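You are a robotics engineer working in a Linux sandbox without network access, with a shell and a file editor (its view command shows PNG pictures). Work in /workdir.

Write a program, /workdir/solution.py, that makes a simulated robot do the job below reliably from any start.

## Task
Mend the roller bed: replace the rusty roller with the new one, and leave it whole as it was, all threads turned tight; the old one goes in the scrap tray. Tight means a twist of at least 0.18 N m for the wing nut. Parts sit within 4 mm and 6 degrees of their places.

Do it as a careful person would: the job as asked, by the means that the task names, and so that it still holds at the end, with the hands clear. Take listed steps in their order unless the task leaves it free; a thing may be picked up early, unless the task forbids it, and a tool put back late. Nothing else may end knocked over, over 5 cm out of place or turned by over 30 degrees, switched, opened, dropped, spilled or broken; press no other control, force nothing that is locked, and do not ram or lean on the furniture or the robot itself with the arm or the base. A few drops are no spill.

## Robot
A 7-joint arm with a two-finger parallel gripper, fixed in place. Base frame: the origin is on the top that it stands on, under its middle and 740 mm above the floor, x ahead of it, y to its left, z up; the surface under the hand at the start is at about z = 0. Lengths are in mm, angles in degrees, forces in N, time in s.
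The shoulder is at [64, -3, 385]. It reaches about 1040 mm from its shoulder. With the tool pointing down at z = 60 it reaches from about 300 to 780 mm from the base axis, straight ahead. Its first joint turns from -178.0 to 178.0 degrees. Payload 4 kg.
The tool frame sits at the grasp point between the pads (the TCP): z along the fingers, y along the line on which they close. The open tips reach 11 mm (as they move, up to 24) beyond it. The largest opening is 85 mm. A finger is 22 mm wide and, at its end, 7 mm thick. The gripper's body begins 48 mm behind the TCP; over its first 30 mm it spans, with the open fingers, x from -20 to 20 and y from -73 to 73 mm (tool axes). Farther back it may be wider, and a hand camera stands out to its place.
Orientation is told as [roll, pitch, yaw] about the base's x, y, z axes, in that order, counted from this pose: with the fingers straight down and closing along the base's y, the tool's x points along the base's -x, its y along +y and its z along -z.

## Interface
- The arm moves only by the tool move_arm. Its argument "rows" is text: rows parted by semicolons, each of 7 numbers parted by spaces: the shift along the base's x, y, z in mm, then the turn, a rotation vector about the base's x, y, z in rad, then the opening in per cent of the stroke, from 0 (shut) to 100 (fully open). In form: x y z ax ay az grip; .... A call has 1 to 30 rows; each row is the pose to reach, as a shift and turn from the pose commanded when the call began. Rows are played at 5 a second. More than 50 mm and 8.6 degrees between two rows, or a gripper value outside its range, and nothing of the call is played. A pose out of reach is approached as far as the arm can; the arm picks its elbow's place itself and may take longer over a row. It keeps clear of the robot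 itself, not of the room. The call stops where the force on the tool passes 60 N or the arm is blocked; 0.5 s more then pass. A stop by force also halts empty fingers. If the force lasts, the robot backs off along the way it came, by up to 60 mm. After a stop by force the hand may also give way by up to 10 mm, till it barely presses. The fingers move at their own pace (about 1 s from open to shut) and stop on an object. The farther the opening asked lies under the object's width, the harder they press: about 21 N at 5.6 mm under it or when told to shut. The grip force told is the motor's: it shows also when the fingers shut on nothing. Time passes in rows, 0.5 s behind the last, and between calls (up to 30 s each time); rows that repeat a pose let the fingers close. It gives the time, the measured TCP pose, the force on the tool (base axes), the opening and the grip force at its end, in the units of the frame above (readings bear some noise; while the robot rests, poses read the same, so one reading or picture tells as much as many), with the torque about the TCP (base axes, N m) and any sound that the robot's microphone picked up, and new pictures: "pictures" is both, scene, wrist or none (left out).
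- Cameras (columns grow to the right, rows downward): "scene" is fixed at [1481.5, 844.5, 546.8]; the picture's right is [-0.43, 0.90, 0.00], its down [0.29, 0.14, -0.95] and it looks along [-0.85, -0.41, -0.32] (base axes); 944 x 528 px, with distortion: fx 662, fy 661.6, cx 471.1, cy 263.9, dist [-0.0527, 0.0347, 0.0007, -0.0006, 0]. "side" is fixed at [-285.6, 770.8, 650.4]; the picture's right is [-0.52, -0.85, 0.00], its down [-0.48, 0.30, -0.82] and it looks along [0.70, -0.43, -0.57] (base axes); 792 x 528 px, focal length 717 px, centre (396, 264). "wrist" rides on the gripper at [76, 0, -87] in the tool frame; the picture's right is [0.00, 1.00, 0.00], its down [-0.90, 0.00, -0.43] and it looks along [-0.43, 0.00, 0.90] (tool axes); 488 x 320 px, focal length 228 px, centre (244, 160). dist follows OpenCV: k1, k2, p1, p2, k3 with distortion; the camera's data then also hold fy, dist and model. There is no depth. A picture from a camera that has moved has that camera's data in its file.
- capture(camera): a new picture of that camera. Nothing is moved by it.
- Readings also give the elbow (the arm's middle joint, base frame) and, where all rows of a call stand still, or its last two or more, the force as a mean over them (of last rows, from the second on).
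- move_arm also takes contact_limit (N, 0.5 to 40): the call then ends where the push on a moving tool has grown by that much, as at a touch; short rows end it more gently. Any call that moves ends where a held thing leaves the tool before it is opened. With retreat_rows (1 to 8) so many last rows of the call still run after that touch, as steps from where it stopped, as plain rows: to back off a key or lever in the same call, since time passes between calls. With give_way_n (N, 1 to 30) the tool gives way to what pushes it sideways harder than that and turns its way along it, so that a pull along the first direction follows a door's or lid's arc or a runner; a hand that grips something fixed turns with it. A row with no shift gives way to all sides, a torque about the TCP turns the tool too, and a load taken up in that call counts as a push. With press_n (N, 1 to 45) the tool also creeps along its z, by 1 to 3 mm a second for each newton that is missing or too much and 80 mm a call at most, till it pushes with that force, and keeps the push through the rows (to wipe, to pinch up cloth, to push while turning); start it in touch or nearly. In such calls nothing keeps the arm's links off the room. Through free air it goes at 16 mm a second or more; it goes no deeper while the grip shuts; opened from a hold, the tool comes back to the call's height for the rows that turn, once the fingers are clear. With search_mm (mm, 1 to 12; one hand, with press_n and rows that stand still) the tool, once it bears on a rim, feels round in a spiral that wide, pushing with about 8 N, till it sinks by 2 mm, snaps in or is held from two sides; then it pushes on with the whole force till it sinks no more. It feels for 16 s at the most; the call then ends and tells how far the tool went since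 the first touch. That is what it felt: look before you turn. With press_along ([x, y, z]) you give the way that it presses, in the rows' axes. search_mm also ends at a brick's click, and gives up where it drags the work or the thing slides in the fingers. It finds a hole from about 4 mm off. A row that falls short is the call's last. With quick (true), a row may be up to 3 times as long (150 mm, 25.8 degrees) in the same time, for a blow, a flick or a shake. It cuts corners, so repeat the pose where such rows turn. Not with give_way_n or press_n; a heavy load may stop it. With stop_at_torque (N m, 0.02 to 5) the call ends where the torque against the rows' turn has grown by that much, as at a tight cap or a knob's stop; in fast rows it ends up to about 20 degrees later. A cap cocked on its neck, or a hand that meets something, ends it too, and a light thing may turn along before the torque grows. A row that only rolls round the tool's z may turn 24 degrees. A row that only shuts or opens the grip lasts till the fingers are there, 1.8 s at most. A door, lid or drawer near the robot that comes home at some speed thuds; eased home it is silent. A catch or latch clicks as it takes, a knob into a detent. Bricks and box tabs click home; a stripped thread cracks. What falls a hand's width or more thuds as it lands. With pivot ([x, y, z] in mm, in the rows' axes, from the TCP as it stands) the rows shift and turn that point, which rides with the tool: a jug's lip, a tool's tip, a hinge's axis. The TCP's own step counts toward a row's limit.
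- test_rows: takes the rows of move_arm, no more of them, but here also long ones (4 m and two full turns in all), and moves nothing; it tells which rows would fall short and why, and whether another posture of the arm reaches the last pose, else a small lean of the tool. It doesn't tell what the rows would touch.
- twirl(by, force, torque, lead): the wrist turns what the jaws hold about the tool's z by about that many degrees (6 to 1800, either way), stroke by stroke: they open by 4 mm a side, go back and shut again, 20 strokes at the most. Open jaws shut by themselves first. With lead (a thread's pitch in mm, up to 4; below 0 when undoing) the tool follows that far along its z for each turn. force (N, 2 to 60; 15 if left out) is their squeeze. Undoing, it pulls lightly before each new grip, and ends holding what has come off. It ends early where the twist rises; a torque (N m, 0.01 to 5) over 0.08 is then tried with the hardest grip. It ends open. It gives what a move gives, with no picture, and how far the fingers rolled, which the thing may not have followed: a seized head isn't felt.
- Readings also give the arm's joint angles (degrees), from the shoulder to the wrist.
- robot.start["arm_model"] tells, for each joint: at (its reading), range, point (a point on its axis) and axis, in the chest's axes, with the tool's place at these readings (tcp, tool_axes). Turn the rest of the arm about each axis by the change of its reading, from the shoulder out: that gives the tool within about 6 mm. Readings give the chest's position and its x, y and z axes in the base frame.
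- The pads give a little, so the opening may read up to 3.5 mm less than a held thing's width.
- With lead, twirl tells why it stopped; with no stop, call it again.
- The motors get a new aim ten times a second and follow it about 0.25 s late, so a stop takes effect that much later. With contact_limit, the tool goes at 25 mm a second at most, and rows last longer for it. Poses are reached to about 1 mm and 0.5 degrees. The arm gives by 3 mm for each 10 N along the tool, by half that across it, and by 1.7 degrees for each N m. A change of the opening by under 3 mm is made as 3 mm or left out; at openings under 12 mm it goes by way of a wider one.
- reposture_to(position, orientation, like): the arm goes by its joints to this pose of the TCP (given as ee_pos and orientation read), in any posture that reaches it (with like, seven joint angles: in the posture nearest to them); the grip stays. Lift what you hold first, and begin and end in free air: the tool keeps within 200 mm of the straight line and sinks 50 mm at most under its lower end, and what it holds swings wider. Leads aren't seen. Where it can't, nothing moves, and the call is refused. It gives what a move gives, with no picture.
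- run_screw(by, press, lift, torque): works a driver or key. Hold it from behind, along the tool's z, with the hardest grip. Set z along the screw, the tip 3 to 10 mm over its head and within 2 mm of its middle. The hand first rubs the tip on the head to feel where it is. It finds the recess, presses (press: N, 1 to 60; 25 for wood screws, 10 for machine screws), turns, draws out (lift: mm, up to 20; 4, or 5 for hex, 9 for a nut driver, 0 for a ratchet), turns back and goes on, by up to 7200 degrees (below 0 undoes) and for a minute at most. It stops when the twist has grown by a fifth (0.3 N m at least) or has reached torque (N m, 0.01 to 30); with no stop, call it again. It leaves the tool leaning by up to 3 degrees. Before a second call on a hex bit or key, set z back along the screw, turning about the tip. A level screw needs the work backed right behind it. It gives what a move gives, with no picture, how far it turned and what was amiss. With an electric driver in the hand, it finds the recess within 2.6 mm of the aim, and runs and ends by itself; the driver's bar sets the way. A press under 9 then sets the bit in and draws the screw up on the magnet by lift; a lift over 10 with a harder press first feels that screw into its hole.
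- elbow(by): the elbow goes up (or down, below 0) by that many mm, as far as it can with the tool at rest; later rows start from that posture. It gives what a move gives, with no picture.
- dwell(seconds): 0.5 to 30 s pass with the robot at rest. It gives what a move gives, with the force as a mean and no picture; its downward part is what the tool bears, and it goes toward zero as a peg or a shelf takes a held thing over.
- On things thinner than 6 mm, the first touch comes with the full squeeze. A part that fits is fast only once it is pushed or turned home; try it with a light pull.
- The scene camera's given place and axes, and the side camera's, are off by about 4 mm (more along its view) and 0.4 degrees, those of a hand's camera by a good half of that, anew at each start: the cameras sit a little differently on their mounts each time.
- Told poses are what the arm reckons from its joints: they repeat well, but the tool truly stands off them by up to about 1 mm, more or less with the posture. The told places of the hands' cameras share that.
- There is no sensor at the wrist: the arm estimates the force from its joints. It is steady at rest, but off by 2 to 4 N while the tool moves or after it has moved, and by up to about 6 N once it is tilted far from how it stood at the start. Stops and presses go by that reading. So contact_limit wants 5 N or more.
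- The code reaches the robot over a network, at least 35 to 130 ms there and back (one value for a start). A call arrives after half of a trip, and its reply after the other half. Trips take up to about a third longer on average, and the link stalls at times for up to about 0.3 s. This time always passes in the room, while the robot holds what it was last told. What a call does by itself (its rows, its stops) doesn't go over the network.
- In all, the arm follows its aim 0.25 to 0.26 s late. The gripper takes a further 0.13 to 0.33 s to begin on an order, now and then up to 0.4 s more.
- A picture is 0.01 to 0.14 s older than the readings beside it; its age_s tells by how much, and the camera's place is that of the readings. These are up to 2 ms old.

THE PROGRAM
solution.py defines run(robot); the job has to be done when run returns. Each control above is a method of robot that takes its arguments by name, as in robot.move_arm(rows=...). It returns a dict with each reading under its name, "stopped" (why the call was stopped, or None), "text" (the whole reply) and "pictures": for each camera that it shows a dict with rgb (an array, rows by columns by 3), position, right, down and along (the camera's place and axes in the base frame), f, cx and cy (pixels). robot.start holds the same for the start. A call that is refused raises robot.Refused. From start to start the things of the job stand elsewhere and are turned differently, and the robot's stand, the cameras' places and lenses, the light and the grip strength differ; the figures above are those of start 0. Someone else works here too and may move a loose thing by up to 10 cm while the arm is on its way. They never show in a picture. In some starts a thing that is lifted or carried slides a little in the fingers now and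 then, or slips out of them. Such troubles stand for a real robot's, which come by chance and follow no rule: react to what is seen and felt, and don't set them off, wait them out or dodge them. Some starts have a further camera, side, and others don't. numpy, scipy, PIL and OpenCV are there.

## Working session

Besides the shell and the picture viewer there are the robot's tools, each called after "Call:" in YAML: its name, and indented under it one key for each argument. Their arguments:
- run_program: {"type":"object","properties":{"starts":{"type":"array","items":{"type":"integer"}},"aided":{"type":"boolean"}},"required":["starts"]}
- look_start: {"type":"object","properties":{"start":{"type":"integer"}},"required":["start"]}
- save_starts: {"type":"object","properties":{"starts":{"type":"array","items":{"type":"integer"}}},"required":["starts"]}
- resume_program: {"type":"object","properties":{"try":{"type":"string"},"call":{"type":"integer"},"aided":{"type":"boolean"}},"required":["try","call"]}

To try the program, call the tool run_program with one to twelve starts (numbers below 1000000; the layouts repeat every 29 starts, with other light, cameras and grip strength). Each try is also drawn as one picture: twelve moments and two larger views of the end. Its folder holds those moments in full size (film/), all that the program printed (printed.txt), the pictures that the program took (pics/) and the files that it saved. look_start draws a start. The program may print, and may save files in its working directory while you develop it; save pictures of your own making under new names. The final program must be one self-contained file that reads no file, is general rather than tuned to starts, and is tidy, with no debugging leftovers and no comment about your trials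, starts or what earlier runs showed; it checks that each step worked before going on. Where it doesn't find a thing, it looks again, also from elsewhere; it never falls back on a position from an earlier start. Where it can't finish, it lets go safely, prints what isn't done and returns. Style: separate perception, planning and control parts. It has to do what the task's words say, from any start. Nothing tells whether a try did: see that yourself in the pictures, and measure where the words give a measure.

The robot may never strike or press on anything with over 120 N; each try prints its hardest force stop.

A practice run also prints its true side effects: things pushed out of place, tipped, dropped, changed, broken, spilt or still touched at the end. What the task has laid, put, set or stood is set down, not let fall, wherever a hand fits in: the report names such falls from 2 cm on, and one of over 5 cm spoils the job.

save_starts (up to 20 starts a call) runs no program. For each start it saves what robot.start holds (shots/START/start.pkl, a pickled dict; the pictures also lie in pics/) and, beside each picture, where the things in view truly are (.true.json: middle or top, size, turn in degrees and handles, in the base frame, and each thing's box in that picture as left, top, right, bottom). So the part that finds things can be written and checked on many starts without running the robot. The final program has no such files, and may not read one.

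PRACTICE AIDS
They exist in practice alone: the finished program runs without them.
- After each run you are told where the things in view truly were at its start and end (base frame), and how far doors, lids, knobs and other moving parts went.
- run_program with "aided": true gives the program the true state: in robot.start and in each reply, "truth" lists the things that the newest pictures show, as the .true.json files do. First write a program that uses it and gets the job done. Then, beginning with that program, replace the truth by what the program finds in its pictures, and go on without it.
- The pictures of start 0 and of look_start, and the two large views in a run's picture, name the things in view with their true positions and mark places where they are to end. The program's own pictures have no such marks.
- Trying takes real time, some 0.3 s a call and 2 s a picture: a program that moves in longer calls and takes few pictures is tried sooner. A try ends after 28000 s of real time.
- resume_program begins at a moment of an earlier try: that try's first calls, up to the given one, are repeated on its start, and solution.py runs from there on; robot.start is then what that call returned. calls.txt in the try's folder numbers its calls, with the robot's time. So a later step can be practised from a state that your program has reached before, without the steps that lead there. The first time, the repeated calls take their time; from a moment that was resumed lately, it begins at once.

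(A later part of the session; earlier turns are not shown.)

```bash
cd /workdir && cat src/00_head.py src/05_shapes.py src/10_view.py
```

```text
"""Mend the roller bed: swap the rusty roller for the new one and rebuild the bed.

Perception finds the things in the pictures, planning chooses grips, parking places
and paths, control moves the arm, and the job strings the steps together.
Lengths are in mm, angles in degrees, and everything is in the robot's base frame
unless it is said to be in a thing's own frame.
"""
import copy
import functools
import itertools
from dataclasses import dataclass

import cv2
import numpy as np
from scipy import ndimage
from scipy.spatial.transform import Rotation


class Trouble(Exception):
    """A step cannot be done."""


class Setback(Trouble):
    """A step went wrong, but may be tried again."""


class Blocked(Setback):
    """The hand does not get where it should."""


class Lost(Setback):
    """A thing is not where it should be, on the bench or in the hand."""

    def __init__(self, thing):
        super().__init__(f"the {thing.kind.name} is not where it should be")
        thing.lost = True


# ======================================================================================
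# Geometry
# ======================================================================================

def turn(axis, degrees):
    """Rotation matrix about the axis 'x', 'y' or 'z'."""
    return Rotation.from_euler(axis, degrees, degrees=True).as_matrix()


def wrap(degrees, period=360.0):
    return (degrees + period / 2) % period - period / 2


def unit(vector):
    return vector / np.linalg.norm(vector, axis=-1, keepdims=True)


def grid(xs, ys, zs):
    """All combinations of the given coordinates, as rows."""
    return np.stack(np.meshgrid(xs, ys, zs, indexing="ij"), -1).reshape(-1, 3).astype(float)


def disc(centre, radius, step):
    """Grid points on the bench around a centre."""
    offsets = np.arange(-radius, radius + 1, step)
    points = grid(offsets, offsets, [0])
    return points[np.linalg.norm(points, axis=1) <= radius] + (centre[0], centre[1], 0)


def with_yaws(centres, yaws):
    """Level poses, as rows of x, y and yaw."""
    return np.column_stack([np.repeat(centres[:, :2], len(yaws), 0), np.tile(yaws, len(centres))])


def placed(poses, points):
    """Points of a thing's frame for each of many level poses."""
    c, s = np.cos(np.radians(poses[:, 2:])), np.sin(np.radians(poses[:, 2:]))
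    x, y, z = points.T
    return np.stack([poses[:, :1] + c * x - s * y, poses[:, 1:2] + s * x + c * y, z + 0 * c], -1)


class Pose:
    """A frame: its origin p and its axes, the columns of R."""

    def __init__(self, p=(0, 0, 0), R=None):
        self.p = np.array(p, float)
        self.R = np.eye(3) if R is None else np.array(R, float)

    @staticmethod
    def flat(x, y, yaw, z=0.0):
        return Pose((x, y, z), turn("z", yaw))

    @property
    def yaw(self):
        return float(np.degrees(np.arctan2(self.R[1, 0], self.R[0, 0])))

    @property
    def tilt(self):
        return float(np.degrees(np.arccos(np.clip(self.R[2, 2], -1, 1))))

    def __call__(self, points):
        return np.asarray(points, float) @ self.R.T + self.p

    def __matmul__(self, other):
        return Pose(self(other.p), self.R @ other.R)

    def inverse(self):
        return Pose(-self.R.T @ self.p, self.R.T)

    def local(self, points):
        return (np.asarray(points, float) - self.p) @ self.R

    def shifted(self, shift):
        return Pose(self.p + shift, self.R)

    def raised(self, height):
        return self.shifted((0, 0, height))

    def at_height(self, z):
        return self.raised(z - self.p[2])

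    def backed(self, distance):
        """This frame moved back along its own z."""
        return self.shifted(-distance * self.R[:, 2])

    def turned(self, axis, degrees):
        """This frame turned about one of its own axes."""
        return Pose(self.p, self.R @ turn(axis, degrees))

    def swung(self, point, spin):
        """This frame turned about a point by a rotation matrix."""
        return Pose(point + spin @ (self.p - point), spin @ self.R)

    def nudged(self, change):
        """This frame moved in its own axes by three shifts and three turns."""
        return self @ Pose(change[:3], Rotation.from_rotvec(np.radians(change[3:])).as_matrix())

    def toward(self, other, share):
        spin = Rotation.from_matrix(self.R.T @ other.R).as_rotvec()
        return Pose(self.p + share * (other.p - self.p), self.R @ Rotation.from_rotvec(share * spin).as_matrix())

    def distance(self, other):
        return float(np.linalg.norm(other.p - self.p))

    def angle(self, other):
        return float(np.degrees(Rotation.from_matrix(other.R @ self.R.T).magnitude()))

    def near(self, other, distance, angle):
        return self.distance(other) < distance and self.angle(other) < angle


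class Box:
    """A box between two corners of a frame."""

    def __init__(self, low, high, frame=Pose()):
        self.low, self.high, self.frame = np.minimum(low, high) * 1.0, np.maximum(low, high) * 1.0, frame

    @staticmethod
    def standing(length, width, top, x=0.0, y=0.0, foot=0.0):
        return Box((x - length / 2, y - width / 2, foot), (x + length / 2, y + width / 2, top))

    def points(self, count=2):
        """A lattice through the box; by default its corners."""
        return self.frame(grid(*np.linspace(self.low, self.high, count).T))


def moved(boxes, pose):
    return [Box(box.low, box.high, pose @ box.frame) for box in boxes]


# ======================================================================================
# The shapes of the things. The bed's frame has x along the guides, its origin on the
# bench. A part's frame has x along it; its origin is under its middle, a roller's in it.
# ======================================================================================

RAIL_Y, RAIL_TOP, PIN_X, PIN_TOP = 95.0, 54.0, 132.5, 70.0
GUIDE_SIZE, BRIDGE_SIZE = (300.0, 24.0, 28.0), (216.0, 32.0, 30.0)
PIN_HOLE_RADIUS, STUD_HOLE_RADIUS = 4.5, 5.15
GUIDE_TOP = RAIL_TOP + GUIDE_SIZE[2]
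BRIDGE_TOP = GUIDE_TOP + BRIDGE_SIZE[2]
STUD_TOP, THREAD_TOP, PITCH = 127.0, 119.7, 1.25
SLOTS_X, SLOT_Z = (-96.0, -32.0, 32.0, 96.0), 47.0
ROLLER_RADIUS, ROLLER_BODY, ROLLER_LENGTH = 19.0, 156.0, 200.0
NUT_SIZE, HUB_TOP, HUB_RADIUS, BORE_RADIUS, WING_HALF = (40.0, 17.0, 21.7), 10.8, 6.8, 3.5, 1.9
REST_SIZE = (130.0, 70.0, 8.0)
TRAY_SIZE, TRAY_FLOOR = (260.0, 130.0, 40.0), 4.0
LEAFLET_WIDTH, LEAFLET_DEPTH, LEAFLET_SHEET, LEAFLET_LEAN = 420.0, 193.0, 300.0, 27.7

# Seen from the side: the corners (x, z) of the half at x > 0, from the foot up.
GUIDE_PROFILE = [(0, 0), (150, 0), (150, 28), (0, 28)]
BRIDGE_PROFILE = [(0, 18), (82, 18), (82, 0), (108, 0), (108, 30), (0, 30)]
NUT_PROFILE = [(0, 0), (8.3, 0), (8, 2), (17.5, 6), (20, 12), (20, 17.5), (17.5, 21.7), (13.8, 21.7), (6.5, 11), (0, 11)]

FRAME_BOXES = ([Box.standing(GUIDE_SIZE[0], GUIDE_SIZE[1], RAIL_TOP, y=y) for y in (-RAIL_Y, RAIL_Y)]
               + [Box.standing(34, 274, 12, x=x) for x in (-127, 127)]
               + [Box.standing(8, 8, STUD_TOP, y=y) for y in (-RAIL_Y, RAIL_Y)]
               + [Box.standing(8, 8, PIN_TOP, x, y) for x in (-PIN_X, PIN_X) for y in (-RAIL_Y, RAIL_Y)])
ROLLER_BOXES = [Box.standing(ROLLER_BODY + 4, 2 * ROLLER_RADIUS, ROLLER_RADIUS, foot=-ROLLER_RADIUS),
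                Box.standing(ROLLER_LENGTH, 10, 5, foot=-5)]
REST_BOXES = [Box.standing(*REST_SIZE)] + [Box.standing(17, 62, 20, x=x) for x in (-56.5, 56.5)]
TRAY_BOXES = ([Box.standing(TRAY_SIZE[0], 5, TRAY_SIZE[2], y=side * (TRAY_SIZE[1] - 5) / 2) for side in (-1, 1)]
              + [Box.standing(5, TRAY_SIZE[1], TRAY_SIZE[2], x=end * (TRAY_SIZE[0] - 5) / 2) for end in (-1, 1)]
              + [Box.standing(*TRAY_SIZE[:2], TRAY_FLOOR)])
LEAFLET_BOXES = [Box((-LEAFLET_WIDTH / 2, 0, 0), (LEAFLET_WIDTH / 2, 6, LEAFLET_SHEET), Pose(R=turn("x", -LEAFLET_LEAN))),
                 Box.standing(LEAFLET_WIDTH, LEAFLET_DEPTH - 100, 190, y=LEAFLET_DEPTH / 2 + 50)]
STAND_BOXES = [Box.standing(240, 436, 97, foot=55), Box.standing(230, 230, 55),
               Box.standing(70, 70, 900, y=150), Box.standing(110, 110, 420, x=60)]


def tip_reach(opening):
    """How far the finger tips stand beyond the TCP."""
    return float(np.interp(opening, (0, 24, 38, 50, 68, 85), (24, 24, 22.5, 20.5, 16.5, 11)))


def finger_boxes(opening):
    """The fingers and their links, in the tool's frame."""
    half, tip = opening / 2, tip_reach(opening)
    boxes = [Box((-20, -58 - half / 3, -95), (20, 58 + half / 3, tip - 75))]
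    for side in (-1, 1):
        boxes += [Box((-11, side * half, tip - 14), (11, side * (half + 7.5), tip)),
                  Box((-11, side * half, tip - 38), (11, side * (half + 13), tip - 14)),
                  Box((-18, side * (half + 1), tip - 46), (18, side * (half + 22), tip - 38)),
                  Box((-18, side * (half + 1), tip - 75), (18, side * (half + 32), tip - 46))]
    return boxes


def hand_boxes(opening):
    """The fingers, the gripper's body with what is mounted on it, and the wrist."""
    return finger_boxes(opening) + [Box((-20, -30, -76), (20, 30, -48)),
                                    Box((-62, -40, -150), (40, 40, -76)), Box((35, -16, -125), (100, 16, -80)),
                                    Box((0, -48, -170), (88, 48, -135)), Box((-55, -55, -365), (55, 55, -140))]


class Edges:
    """Points on the border of a patch that is bright in a tone, with the border's run and outward way."""

    def __init__(self, tone, points, runs, outs):
        self.tone, self.points = tone, np.asarray(points, float)
        self.runs = np.broadcast_to(runs, self.points.shape).astype(float)
        self.outs = np.broadcast_to(outs, self.points.shape).astype(float)

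    def only(self, keep):
        return Edges(self.tone, self.points[keep], self.runs[keep], self.outs[keep])

    def moved(self, pose):
        return Edges(self.tone, pose(self.points), self.runs @ pose.R.T, self.outs @ pose.R.T)

    def facing_away(self, eye):
        """The part whose side face is hidden from the eye, so that the border is a clean one."""
        return self.only(np.sum(unit(eye - self.points) * self.outs, 1) < 0.03)


def rectangle(tone, length, width, z, corner=3.0):
    """The sides and the ends of a level rectangle."""
    sides = grid(np.linspace(-1, 1, int(length / 4)) * (length / 2 - corner), [-width / 2, width / 2], [z])
    ends = grid([-length / 2, length / 2], np.linspace(-1, 1, int(width / 2.5)) * (width / 2 - corner), [z])
    return [Edges(tone, sides, (1, 0, 0), np.sign(sides) * (0, 1, 0)), Edges(tone, ends, (0, 1, 0), np.sign(ends) * (1, 0, 0))]


def circle(tone, centre, radius, hollow=False, count=16):
    angles = np.arange(count) * 2 * np.pi / count
    rays = np.column_stack([np.cos(angles), np.sin(angles), 0 * angles])
    return Edges(tone, centre + radius * rays, np.cross((0, 0, 1), rays), -rays if hollow else rays)


def bar_outline(tone, size, holes, eye):
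    return ([edges.facing_away(eye) for edges in rectangle(tone, *size)]
            + [circle(tone, (x, 0, size[2]), radius, hollow=True) for x, radius in holes])


def guide_outline(eye):
    return bar_outline("white", GUIDE_SIZE, [(-PIN_X, PIN_HOLE_RADIUS), (0, STUD_HOLE_RADIUS), (PIN_X, PIN_HOLE_RADIUS)], eye)


def bridge_outline(eye):
    return bar_outline("yellow", BRIDGE_SIZE, [(-RAIL_Y, STUD_HOLE_RADIUS), (RAIL_Y, STUD_HOLE_RADIUS)], eye)


def bed_outline(eye):
    """The edges of the whole bed that its nuts and bridge leave free."""
    seat = Pose.flat(0, 0, 90, GUIDE_TOP)
    outline = [edges.moved(seat) for edges in bar_outline("yellow", BRIDGE_SIZE, (), seat.local(eye))]
    for y in (-RAIL_Y, RAIL_Y):
        seat = Pose((0, y, RAIL_TOP))
        outline += [edges.only(np.abs(edges.points[:, 0]) > 35).moved(seat) for edges in guide_outline(seat.local(eye))]
    return outline


def roller_outline(tone, eye):
    """The two sides of a roller and the near halves of its end rims."""
    def rays(angles):
        return np.column_stack([0 * angles, np.sin(angles), np.cos(angles)])

    toward, graze = np.arctan2(eye[1], eye[2]), np.arccos(min(1.0, ROLLER_RADIUS / np.hypot(eye[1], eye[2])))
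    along = grid(np.linspace(-1, 1, 24) * (ROLLER_BODY / 2 - 4), [0], [0])
    arc = rays(toward + np.linspace(-0.7, 0.7, 12) * graze)
    return ([Edges(tone, along + ROLLER_RADIUS * ray, (1, 0, 0), ray) for ray in rays(toward + np.array([-graze, graze]))]
            + [Edges(tone, ROLLER_RADIUS * arc + (end * ROLLER_BODY / 2, 0, 0), np.cross((1, 0, 0), arc), (end, 0, 0))
               for end in (-1, 1)])


def nut_outline(eye):
    """The ring on top of the hub and the tips of the wings."""
    ring = circle("steel", (0, 0, HUB_TOP), HUB_RADIUS, count=24)
    tips = grid([-17, -16, -15, -14, 14, 15, 16, 17], [-WING_HALF, WING_HALF], [NUT_SIZE[2]])
    return [ring.only(np.abs(ring.points[:, 1]) > 2.5), circle("steel", (0, 0, HUB_TOP), BORE_RADIUS, hollow=True),
            Edges("steel", tips, (1, 0, 0), np.sign(tips) * (0, 1, 0))]


def side_outline(tone, profile, y, step):
    """The border of a part's side face, which lies at this y: its steep stretches, its upper and its lower ones."""
    rows = []
    for (x0, z0), (x1, z1) in zip(profile, profile[1:]):
        length = np.hypot(x1 - x0, z1 - z0)
        count, dx, dz = int(np.ceil(length / min(step, length / 4 + 1))), (x1 - x0) / length, (z1 - z0) / length
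        rows += [[(end * (x0 + dx * s), y, z0 + dz * s), (end * dx, 0, dz), (end * dz, 0, -dx)]
                 for s in (np.arange(count) + 0.5) * length / count for end in (-1, 1)]
    edges = Edges(tone, *np.transpose(rows, (1, 0, 2)))
    steep = np.abs(edges.outs[:, 0]) > 0.7
    return [edges.only(steep)] + [edges.only(~steep & (way * edges.outs[:, 2] > 0)) for way in (1, -1)]


def tray_outline(eye):
    return [edges.only(way * edges.outs.sum(1) > 0).facing_away(eye)
            for edges in rectangle("red", *TRAY_SIZE, corner=15) for way in (-1, 1)]


def rest_outline(eye):
    return rectangle("wood", *REST_SIZE)


def leaflet_outline(eye):
    """The foot and the lower sides of the sheet. Its frame lies at the middle of its foot, y to its back."""
    slope = turn("x", -LEAFLET_LEAN)[:, 2]
    foot = Edges("white", grid(np.linspace(-0.48, 0.48, 40) * LEAFLET_WIDTH, [0], [2]), (1, 0, 0), (0, -1, 0))
    return [foot] + [Edges("white", np.outer(np.linspace(10, 200, 20), slope) + (side * LEAFLET_WIDTH / 2, 0, 0),
                           slope, (side, 0, 0)) for side in (-1, 1)]


@dataclass(frozen=True, eq=False)
class Kind:
    """What things of one sort share. A part that lies on its side is a sort of its own."""
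    name: str
    boxes: list
    outline: object
    grain: float                # the step of a search for it
    width: float = 0.0          # between the pads
    grip: tuple = (0, 0, 0)     # the TCP's usual place in its frame
    shifts: tuple = (0,)        # how far from there it may be taken, along its x
    round: bool = False
    symmetric: bool = True      # the same when turned half round
    upright: object = None      # if it lies on its side: the Kind that it is when it stands,
    standing: Pose = None       # and the frame of that Kind in its own

    @property
    def lying_z(self):
        """The height of its frame over what it lies on."""
        return ROLLER_RADIUS if self.round else 0.0

    @property
    def reach(self):
        """How far it spreads from its frame."""
        return max(np.linalg.norm(box.points()[:, :2], axis=1).max() for box in self.boxes)

    @property
    def small(self):
        return self.reach < 40


def toppled_bar(kind, tone, profile, width, grip):
    """A bar that lies on its side. It is taken by the upper rims of its top and its underside."""
    _, thickness, height = kind.boxes[0].high - kind.boxes[0].low
    standing = Pose((0, height / 2, thickness / 2), turn("x", 90))
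    border = [edges.moved(standing) for edges in side_outline(tone, profile, thickness / 2, 4)]
    arch = border[2].only(np.abs(border[2].points[:, 1]) < height / 2 - 1)
    return Kind(kind.name, moved(kind.boxes, standing), lambda eye: [edges.facing_away(eye) for edges in border] + [arch],
                kind.grain, width, grip, (0, 15, -15, 30), False, not len(arch.points), kind, standing)


def toppled_nut(roll):
    """A nut that rests on its hub and one wing. It is taken by the tips of its wings."""
    standing = Pose((-14.7, 0, 8), turn("z", 90) @ turn("y", roll) @ turn("x", 90))
    border = [edges.moved(standing) for edges in side_outline("steel", NUT_PROFILE, 1, 1.5)]
    return Kind(NUT.name, [Box((-14.7, -19.7, 0), (7, 19.7, 16.6))], lambda eye: border,
                NUT.grain, 39.4, (4, 0, 23), (0,), False, False, NUT, standing)


NUT = Kind("wing nut", [Box.standing(*NUT_SIZE)], nut_outline, 2.2, 16.7, (0, 0, 26))
GUIDE = Kind("side guide", [Box.standing(*GUIDE_SIZE)], guide_outline, 7, 24, (0, 0, 30), (0, 25, -25, 50))
BRIDGE = Kind("bridge", [Box.standing(*BRIDGE_SIZE)], bridge_outline, 9, 32, (16, 0, 32), (0, 20, -32, -52))
NEW_ROLLER, RUSTY_ROLLER = (
    Kind(name, ROLLER_BOXES, functools.partial(roller_outline, tone), 11, 38, (4, 0, 10), (0, 12, 24, 36, 48), True)
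    for name, tone in (("new roller", "steel"), ("rusty roller", "rust")))
TRAY = Kind("scrap tray", TRAY_BOXES, tray_outline, 20)
REST = Kind("roller rest", REST_BOXES, rest_outline, 8)
LEAFLET = Kind("leaflet", LEAFLET_BOXES, leaflet_outline, 20, symmetric=False)
TOPPLED = {NUT: [toppled_nut(-17), toppled_nut(17)],
           GUIDE: [toppled_bar(GUIDE, "white", GUIDE_PROFILE, 28, (0, 0, 41))],
           BRIDGE: [toppled_bar(BRIDGE, "yellow", BRIDGE_PROFILE, 12, (0, -9, 44))]}


@dataclass(eq=False)
class Thing:
    """One thing of the job: where it is, where it belongs on the bed and where it is to wait."""
    kind: Kind
    pose: Pose
    seat: Pose = None
    parking: Pose = None
    lost: bool = False

    @property
    def boxes(self):
        return moved(self.kind.boxes, self.pose)

    @property
    def seated(self):
        return self.pose is self.seat


# ======================================================================================
# Perception: pictures
# ======================================================================================

def ramp(value, low, high):
    return np.clip((value - low) / (high - low), 0.0, 1.0)


def band(value, low, high, soft):
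    return ramp(value, low - soft, low) * ramp(value, high + soft, high)


def read(image, pixels):
    """Values of an image at pixels; those of its border outside it."""
    flat = pixels.reshape(-1, 2).astype(np.float32)
    padded = np.pad(flat, ((0, 1024 - len(flat) % 1024), (0, 0))).reshape(-1, 1024, 2)
    values = cv2.remap(image, padded, None, cv2.INTER_LINEAR, borderMode=cv2.BORDER_REPLICATE)
    return values.reshape((-1,) + image.shape[2:])[:len(flat)].reshape(pixels.shape[:-1] + image.shape[2:])


class View:
    """A picture with its camera. `mount` corrects the told place of the camera.

    `cover` holds for each pixel the height up to which known things hide what lies that way.
    """

    TONES = {"white": [(0.1, 0.3, 0.6)], "yellow": [(0.5, 0.5, -1.0)], "steel": [(-0.6, 0.3, 1.0)],
             "rust": [(2.5, -1.5, -1.0), (0.0, 10.0, -10.0)], "wood": [(1.5, -0.6, -0.9)], "red": [(1.0, -0.7, -0.3)]}
    OPEN, HIDDEN = -50.0, 5000.0

    def __init__(self, picture, mount=np.zeros(6)):
        self.rgb = np.asarray(picture["rgb"], np.float32) / 255
        axes = np.column_stack([picture[k] for k in ("right", "down", "along")])
        self.told = Pose(picture["position"], Rotation.from_matrix(axes).as_matrix())
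        self.set_mount(mount)
        self.focal = np.array([picture["f"], picture.get("fy", picture["f"])])
        self.centre = np.array([picture["cx"], picture["cy"]]) - 0.5
        self.dist = np.array(picture["dist"], float)[:5] if "dist" in picture else None
        inside = np.full(np.subtract(self.rgb.shape[:2], 2), self.OPEN, np.float32)
        self.cover = np.pad(inside, 1, constant_values=self.HIDDEN)
        self._tones, self._colours = {}, {}

    def set_mount(self, mount):
        self.mount, self.camera = mount, self.told.nudged(mount)

    def behind(self, boxes, wholly=False):
        """This view with boxes in the way, which hide what is not higher than they are, or else all."""
        view = copy.copy(self)
        view.cover = self.cover.copy()
        for points in sorted((box.points(5) for box in boxes), key=lambda points: points[:, 2].max()):
            top = self.HIDDEN if wholly else points[:, 2].max() + 3
            points = points[self.camera.local(points)[:, 2] > 10]
            if len(points):
                cv2.fillConvexPoly(view.cover, cv2.convexHull(np.round(self.project(points)).astype(np.int32)), top)
        view.cover = np.maximum(view.cover, self.cover)
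        return view

    def project(self, points):
        """Pixels of points; those behind the camera land far outside the picture."""
        q = self.camera.local(points)
        depth = np.where(q[..., 2] > 1, q[..., 2], np.nan)
        x, y = q[..., 0] / depth, q[..., 1] / depth
        if self.dist is not None:
            k1, k2, p1, p2, k3 = self.dist
            r2 = x * x + y * y
            gain = 1 + r2 * (k1 + r2 * (k2 + r2 * k3))
            x, y = (x * gain + 2 * p1 * x * y + p2 * (r2 + 2 * x * x),
                    y * gain + p1 * (r2 + 2 * y * y) + 2 * p2 * x * y)
        pixels = np.stack([x, y], -1) * self.focal + self.centre
        return np.clip(np.nan_to_num(pixels, nan=-1e4), -1e4, 1e4)

    def on_plane(self, pixels, z):
        """Where the rays of pixels meet a level plane."""
        xy = (np.asarray(pixels, float).reshape(-1, 2) - self.centre) / self.focal
        if self.dist is not None:
            xy = cv2.undistortPoints(xy[:, None], np.eye(3), self.dist)[:, 0]
        rays = np.column_stack([xy, np.ones(len(xy))]) @ self.camera.R.T
        return self.camera.p + rays * (z - self.camera.p[2]) / np.minimum(rays[:, 2:], -1e-3)

    def sample(self, image, points):
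        return read(image, self.project(points))

    def sees(self, points):
        return self.sample(self.cover, points) < points[..., 2]

    def tone(self, name):
        """A grey picture in which things of one kind stand out bright: the least of some mixes of red, green and blue."""
        if name not in self._tones:
            self._tones[name] = np.min([self.rgb @ np.float32(weights) for weights in self.TONES[name]], 0)
        return self._tones[name]

    def colour(self, name):
        """How well each pixel has a named colour, from 0 to 1."""
        if not self._colours:
            hue, sat, val = cv2.split(cv2.cvtColor(cv2.GaussianBlur(self.rgb, (0, 0), 0.7), cv2.COLOR_RGB2HSV))
            hue = wrap(hue)
            self._colours.update(yellow=band(hue, 36, 58, 6) * ramp(sat, 0.3, 0.45) * ramp(val, 0.2, 0.35),
                                 rust=band(hue, 8, 28, 5) * ramp(sat, 0.45, 0.58) * ramp(val, 0.1, 0.18),
                                 white=ramp(sat, 0.25, 0.15) * ramp(val, 0.45, 0.65))
        return self._colours[name].astype(np.float32)


def colour_share(views, name, points):
    """For sets of points (last but one axis), the mean of a colour in the view that shows most of it."""
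    return np.max([(view.sample(view.colour(name), points) * view.sees(points)).mean(-1) for view in views], 0)


def blobs(mask, least):
    """Pixel lists (column, row) of the connected patches of a mask, largest first."""
    count, labels, stats, _ = cv2.connectedComponentsWithStats(mask.astype(np.uint8))
    order = sorted(range(1, count), key=lambda i: -stats[i, cv2.CC_STAT_AREA])
    return [np.argwhere(labels == i)[:, ::-1] for i in order if stats[i, cv2.CC_STAT_AREA] >= least]
```

```bash
cd /workdir && cat src/11_fit.py src/12_find.py
```

```text
# ======================================================================================
# Perception: finding a shape and fitting its edges
# ======================================================================================

def climb(score, start, steps, rounds):
    """Improve a level pose (x, y, yaw) by ever finer searches around it."""
    best, steps = np.array(start, float), np.array(steps, float)
    around = grid(*[np.arange(-2, 3)] * 3)
    for _ in range(rounds):
        poses = best + around * steps
        values = score(poses) - 1e-6 * np.abs(around).sum(1)
        best, steps = poses[np.argmax(values)], steps / 2
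    return best, float(values.max())


def spot(views, kind, centres, rest, count):
    """The poses near the given centres at which a thing's outline best fits the pictures.

    `rest` is the thing's pose over a level frame on the bench.
    """
    groups = [edges.moved(rest) for edges in kind.outline(np.array([0.0, 0.0, 1e5]))]
    points, outs = (np.concatenate(parts) for parts in zip(*[(edges.points, edges.outs) for edges in groups]))

    def score(poses, step, most):
        some = np.unique(np.linspace(0, len(points) - 1, most).astype(int))
        inner, outer = (placed(poses, points[some] + way * step * outs[some]) for way in (-1, 1))
        total = 0.0
        for view in views:
            image, pixels = view.tone(groups[0].tone), view.project(inner)
            fall = read(image, pixels) - view.sample(image, outer)
            total += ((ramp(fall, 0.02, 0.15) - 0.35) * (read(view.cover, pixels) < inner[..., 2])).mean(1)
        return total

    grain = kind.grain
    steps = np.array([grain, grain, np.degrees(grain / kind.reach)])
    poses = with_yaws(centres, np.arange(0, 180 if kind.symmetric else 360, 1.5 * steps[2]))
    scores = np.concatenate([score(poses[i:i + 4000], grain, 32) for i in range(0, len(poses), 4000)])
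    found = []
    while len(found) < count and scores.max() > 0:
        start = poses[np.argmax(scores)]
        scores[np.linalg.norm(poses[:, :2] - start[:2], axis=1) < 3 * grain] = 0
        start, _ = climb(lambda p: score(p, 0.6 * grain, 120), start, steps / 2, 2)
        found.append(climb(lambda p: score(p, 0.3 * grain, 120), start, steps / 4, 2)[0])
    return [Pose.flat(*pose) @ rest for pose in found]


def match_edges(view, pose, edges, span):
    """For the edge points in sight: the points, where the picture's edge lies, its normal and its strength."""
    seen = edges.moved(pose)
    pixels = view.project(seen.points)
    run = view.project(seen.points + 0.5 * seen.runs) - pixels
    run /= np.linalg.norm(run, axis=1, keepdims=True) + 1e-9
    normal = run[:, ::-1] * (1, -1)
    normal *= np.sign(np.sum(normal * (view.project(seen.points + 0.5 * seen.outs) - pixels), 1))[:, None]
    keep = np.max([read(view.cover, pixels + k * normal) for k in (-2, 2)], 0) < seen.points[:, 2]
    pixels, run, normal = pixels[keep], run[keep], normal[keep]
    steps = np.arange(-span - 1, span + 1.1, 0.5)
    lines = pixels[:, None] + steps[:, None] * normal[:, None]
    profile = np.mean([read(view.tone(edges.tone), lines + k * run[:, None]) for k in (-0.7, 0, 0.7)], 0)
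    fall, steps = profile[:, :-2] - profile[:, 2:], steps[1:-1]
    peak = 1 + np.argmax((fall * np.exp(-0.5 * (steps / span) ** 2))[:, 1:-1], 1)
    before, top, after = (fall[np.arange(len(peak)), peak + k] for k in (-1, 0, 1))
    offset = steps[peak] + np.clip(0.25 * (after - before) / np.maximum(2 * top - before - after, 1e-6), -0.5, 0.5)
    return edges.points[keep], pixels + offset[:, None] * normal, normal, ramp(top, 0.015, 0.08)


def fit_edges(views, outline, pose, slack, spans=(8, 4, 2), mount_slack=None, fewest=2):
    """Refine a pose, and on request the camera mount that the views share, by the thing's edges.

    `outline(eye)` gives the thing's Edges; the slacks are the expected errors along and about each axis.
    Returns the pose and how well the pictures bear it out, from 0 to 1; -1 with under `fewest` Edges in sight.
    """
    scale = np.r_[slack, np.zeros(6) if mount_slack is None else mount_slack]
    free, state, mount = np.flatnonzero(scale), np.zeros(12), views[0].mount

    def apply(values):
        for view in views if mount_slack is not None else ():
            view.set_mount(mount + values[6:])
        return pose.nudged(values[:6])

    def misses(values):
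        at = apply(values)
        return np.concatenate([np.sum((view.project(at(points)) - found) * normal, 1)
                               for view, (points, found, normal, _) in matches])

    for span in spans:
        at = apply(state)
        matches = [(view, match_edges(view, at, edges, span))
                   for view in views for edges in outline(at.local(view.camera.p)) if len(edges.points)]
        matches = [(view, match) for view, match in matches if len(match[0]) >= 5]
        if len(matches) < fewest:
            return at, -1.0
        strength = np.concatenate([match[3] for _, match in matches])
        for tolerance in (span / 2, span / 4, span / 4):
            miss = misses(state)
            slopes = np.column_stack([(misses(state + 0.01 * np.eye(12)[i]) - miss) / 0.01 for i in free])
            weighted = slopes.T * strength / (1 + (miss / tolerance) ** 2) ** 2
            prior = scale[free] ** -2.0
            state[free] -= np.linalg.solve(weighted @ slopes + np.diag(prior), weighted @ miss + prior * state[free])
    borne_out = (np.abs(misses(state)) < 1.3) & (strength > 0.25)
    groups = np.split(borne_out, np.cumsum([len(match[0]) for _, match in matches])[:-1])
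    return apply(state), float(np.mean([group.mean() for group in groups]))


# ======================================================================================
# Perception: the things of the job
# ======================================================================================

SURE, CLEAR = 0.68, 0.85     # qualities of a fit: enough to go by, and enough to look no further
MOUNT_SLACK = (2.5, 2.5, 2.5, 0.3, 0.3, 0.3)


def spot_bed(views):
    """Rough poses that the whole bed may have, the likeliest first, from its bridge and guides."""
    bridge = grid([-9, 9], np.linspace(-80, 80, 9), [BRIDGE_TOP - 4])
    beside = grid([-45, 45], np.linspace(-60, 60, 4), [BRIDGE_TOP + 12])
    along = np.r_[np.linspace(-142, -40, 5), np.linspace(40, 142, 5)]
    guides = grid(along, [-RAIL_Y, RAIL_Y], [GUIDE_TOP - 3])
    outside = np.r_[grid(along, [-RAIL_Y - 30, RAIL_Y + 30], [GUIDE_TOP]),
                    grid([-170, 170], [-RAIL_Y, RAIL_Y], [GUIDE_TOP])]

    def score(view, poses):
        def share(name, points):
            return colour_share([view], name, placed(poses, points))
        return (share("yellow", bridge) + share("white", guides)
                - 0.3 * share("yellow", beside) - 0.5 * share("white", outside)) / 2

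    found = []
    for view in views:
        for blob in blobs(view.colour("yellow") > 0.5, 60)[:4]:
            centre = view.on_plane(blob, BRIDGE_TOP - 5).mean(0)
            if 200 < np.hypot(*centre[:2]) < 1000:
                poses = with_yaws(disc(centre, 60, 12), np.arange(0, 180, 5))
                start = poses[np.argmax(score(view, poses))]
                found.append(climb(lambda p: score(view, p), start, (6, 6, 2.5), 4))
    found.sort(key=lambda f: -f[1])
    return [Pose.flat(*pose) for pose, quality in found if quality > 0.45]


def find_bed(view):
    """The bed's pose in one view from above, or None."""
    for rough in spot_bed([view]):
        pose, quality = fit_edges([view], bed_outline, rough, (10, 10, 3, 0, 0, 5), spans=(8, 6, 4, 2))
        if quality > 0.5:
            return pose.at_height(0)
    return None


def calibrate(views, bed):
    """The bed's exact pose and the hand camera's mount, from views of the bed from several sides."""
    bed, quality = fit_edges(views, bed_outline, bed, (5, 5, 1, 0, 0, 2), mount_slack=MOUNT_SLACK)
    if quality < 0.55:
        raise Trouble("the bed does not look as it should")
    return bed, views[0].mount


def find_rusty_slot(views, bed):
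    """Where along the bed the rusty roller lies."""
    tops = np.array([grid(x + np.array([-8, 0, 8]), np.linspace(-60, 60, 9), [SLOT_Z + 17]) for x in SLOTS_X])
    rust = colour_share(views, "rust", bed(tops))
    if rust.max() < 0.3:
        raise Trouble("no roller of the bed looks rusty")
    return SLOTS_X[int(np.argmax(rust))]


def find_wings(view, seat):
    """The way in which the wings of a nut on its stud point."""
    yaws = np.arange(0.0, 180.0, 3.0)
    poses = with_yaws(seat.p[None], yaws)
    wings, beside = (placed(poses, grid([-17, -15, -13, 13, 15, 17], across, [seat.p[2] + NUT_SIZE[2] - 1]))
                     for across in ([-0.7, 0.7], [-5, 5]))
    image = -view.tone("yellow")
    contrast = np.abs(view.sample(image, wings).reshape(len(yaws), 6, 2).mean(2)
                      - view.sample(image, beside).reshape(len(yaws), 6, 2).mean(2)).mean(1)
    return float(yaws[np.argmax(contrast)])


@dataclass
class Sighting:
    """How a thing may lie, and how well the pictures bear that out."""
    quality: float
    kind: Kind
    pose: Pose


def lying_slack(kind):
    """How far off a thing that lies somewhere may be from a first guess."""
    return (8, 8, 6, 0, 2, 5) if kind.round else (8, 8, 0.5, 0, 0, 8)


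def sightings(views, kind, centre, radius, rest=Pose(), slack=None, count=4):
    """How a thing may lie within a radius of a point, the likeliest first."""
    guesses = spot(views[:3], kind, disc(centre, radius, 1.25 * kind.grain), rest.raised(kind.lying_z), count)
    fits = [fit_edges(views, kind.outline, guess, slack or lying_slack(kind), (10, 6, 4, 2) if slack else (6, 4, 2))
            for guess in guesses]
    return sorted((Sighting(quality, kind, pose) for pose, quality in fits), key=lambda seen: -seen.quality)


def search(views, kind, centre, radius):
    """The pose of a thing that stands on the bench within a radius of a point, or None."""
    return next((seen.pose for seen in sightings(views, kind, centre, radius) if seen.quality > SURE), None)


def search_fallen(views, kind, centre, radius):
    """The likeliest Sighting, or None, of a part that may lie anyhow: upright or on its side, on the bench or on things."""
    if kind is NUT:
        rests, slack = [Pose((0, 0, z)) for z in (8, 54, 82, 112)], (8, 8, 5, 0, 0, 8)
    else:
        rests = [Pose((0, 0, z), turn("y", pitch)) for z, pitch in
                 ((0, 0), (30, 0), (60, 0), (25, -11), (25, 11), (45, -22), (45, 22), (65, -11), (65, 11))]
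        slack = (10, 10, 15, 0 if kind.round else 6, 10, 8)
    best, most = None, 0.0
    for raised, way in itertools.product((False, True), [kind] + TOPPLED.get(kind, [])):
        for guess in [(rest, slack, 2) for rest in rests] if raised else [()]:
            for seen in sightings(views, way, centre, radius, *guess)[:1]:
                merit = seen.quality - 0.06 * raised - 0.06 * (way is not kind)
                if merit > most:
                    best, most = seen, merit
        if best and best.quality > CLEAR:
            break
    return best


def recheck(views, kind, pose):
    """The exact pose of a thing that should lie about here, or None if it is seen not to."""
    seen, quality = fit_edges(views, kind.outline, pose, lying_slack(kind), fewest=1)
    if quality < 0:
        return pose
    return seen if quality > (0.5 if kind.small else SURE) else None


def find_in_hand(view, tool, kind, hold):
    """The pose of a held thing in the tool's frame, where it may have slid from `hold`; None if unclear.

    A nut is too small to show its height or tilt, so only its place and turn are fitted.
    """
    if kind is NUT:
        slack, starts = (3, 0.5, 0, 0, 0, 10), [hold.turned("z", wrap(hold.yaw, 180) + yaw) for yaw in (0, -22, 22)]
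    else:
        slack = (5, 0.5, 3, 0, 4, 0.7)
        starts = [Pose((along, 0, down), turn("y", tilt)) @ hold
                  for tilt, along, down in itertools.product((0, -8, 8, -16, 16), (0, -5, 5, -10, 10), (0, 6))]
    best, most = None, SURE
    for start in starts:
        pose, quality = fit_edges([view], kind.outline, tool @ start, slack)
        if quality > most:
            best, most = tool.inverse() @ pose, quality
        if most > CLEAR:
            break
    return best


class Bench:
    """A map of the bench top around the bed: how far it reaches and where it was seen bare."""

    CELL, REACH = 4.0, 520.0

    def __init__(self, views, bed):
        self.corner = bed.p[:2] - self.REACH
        offsets = np.arange(0, 2 * self.REACH, self.CELL)
        points = grid(self.corner[0] + offsets, self.corner[1] + offsets, [0]).reshape(len(offsets), -1, 3)
        points = points.transpose(1, 0, 2)
        bare = np.zeros(points.shape[:2], bool)
        guides = bed(grid([-110, -80, -50, 50, 80, 110], [-RAIL_Y, RAIL_Y], [GUIDE_TOP]))
        for view in views:
            if view.sees(guides).sum() >= 3:
                white = np.median(view.sample(view.rgb, guides[view.sees(guides)]), 0)
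                red, green, blue = np.moveaxis(view.sample(cv2.blur(view.rgb, (3, 3)), points) / white + 0.01, -1, 0)
                warmth = np.log(red / blue)
                bare |= view.sees(points) & (warmth > 0.14) & (warmth < 0.65) & (red > green) & (red > 0.08) & (red < 0.7)
        self.bare = ndimage.binary_closing(ndimage.binary_opening(bare, iterations=2), iterations=2)
        patches = blobs(self.bare, 300)
        if not patches:
            raise Trouble("no free bench is in sight")
        self.top = np.zeros(bare.shape, np.uint8)
        cv2.fillConvexPoly(self.top, cv2.convexHull(np.concatenate(patches).astype(np.int32)), 1)

    def cells(self, points):
        return (points[..., :2] - self.corner) / self.CELL

    def distance_map(self, inside):
        """For each cell, how far it lies within a region."""
        return (ndimage.distance_transform_edt(np.pad(inside, 1))[1:-1, 1:-1] * self.CELL - self.CELL / 2).astype(np.float32)

    def room_map(self, boxes):
        """For each cell, how far it lies from the boxes, seen from above."""
        free = np.ones(self.top.shape, np.uint8)
        for box in boxes:
            cv2.fillConvexPoly(free, cv2.convexHull(np.round(self.cells(box.points())).astype(np.int32)), 0)
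        return self.distance_map(free)
```

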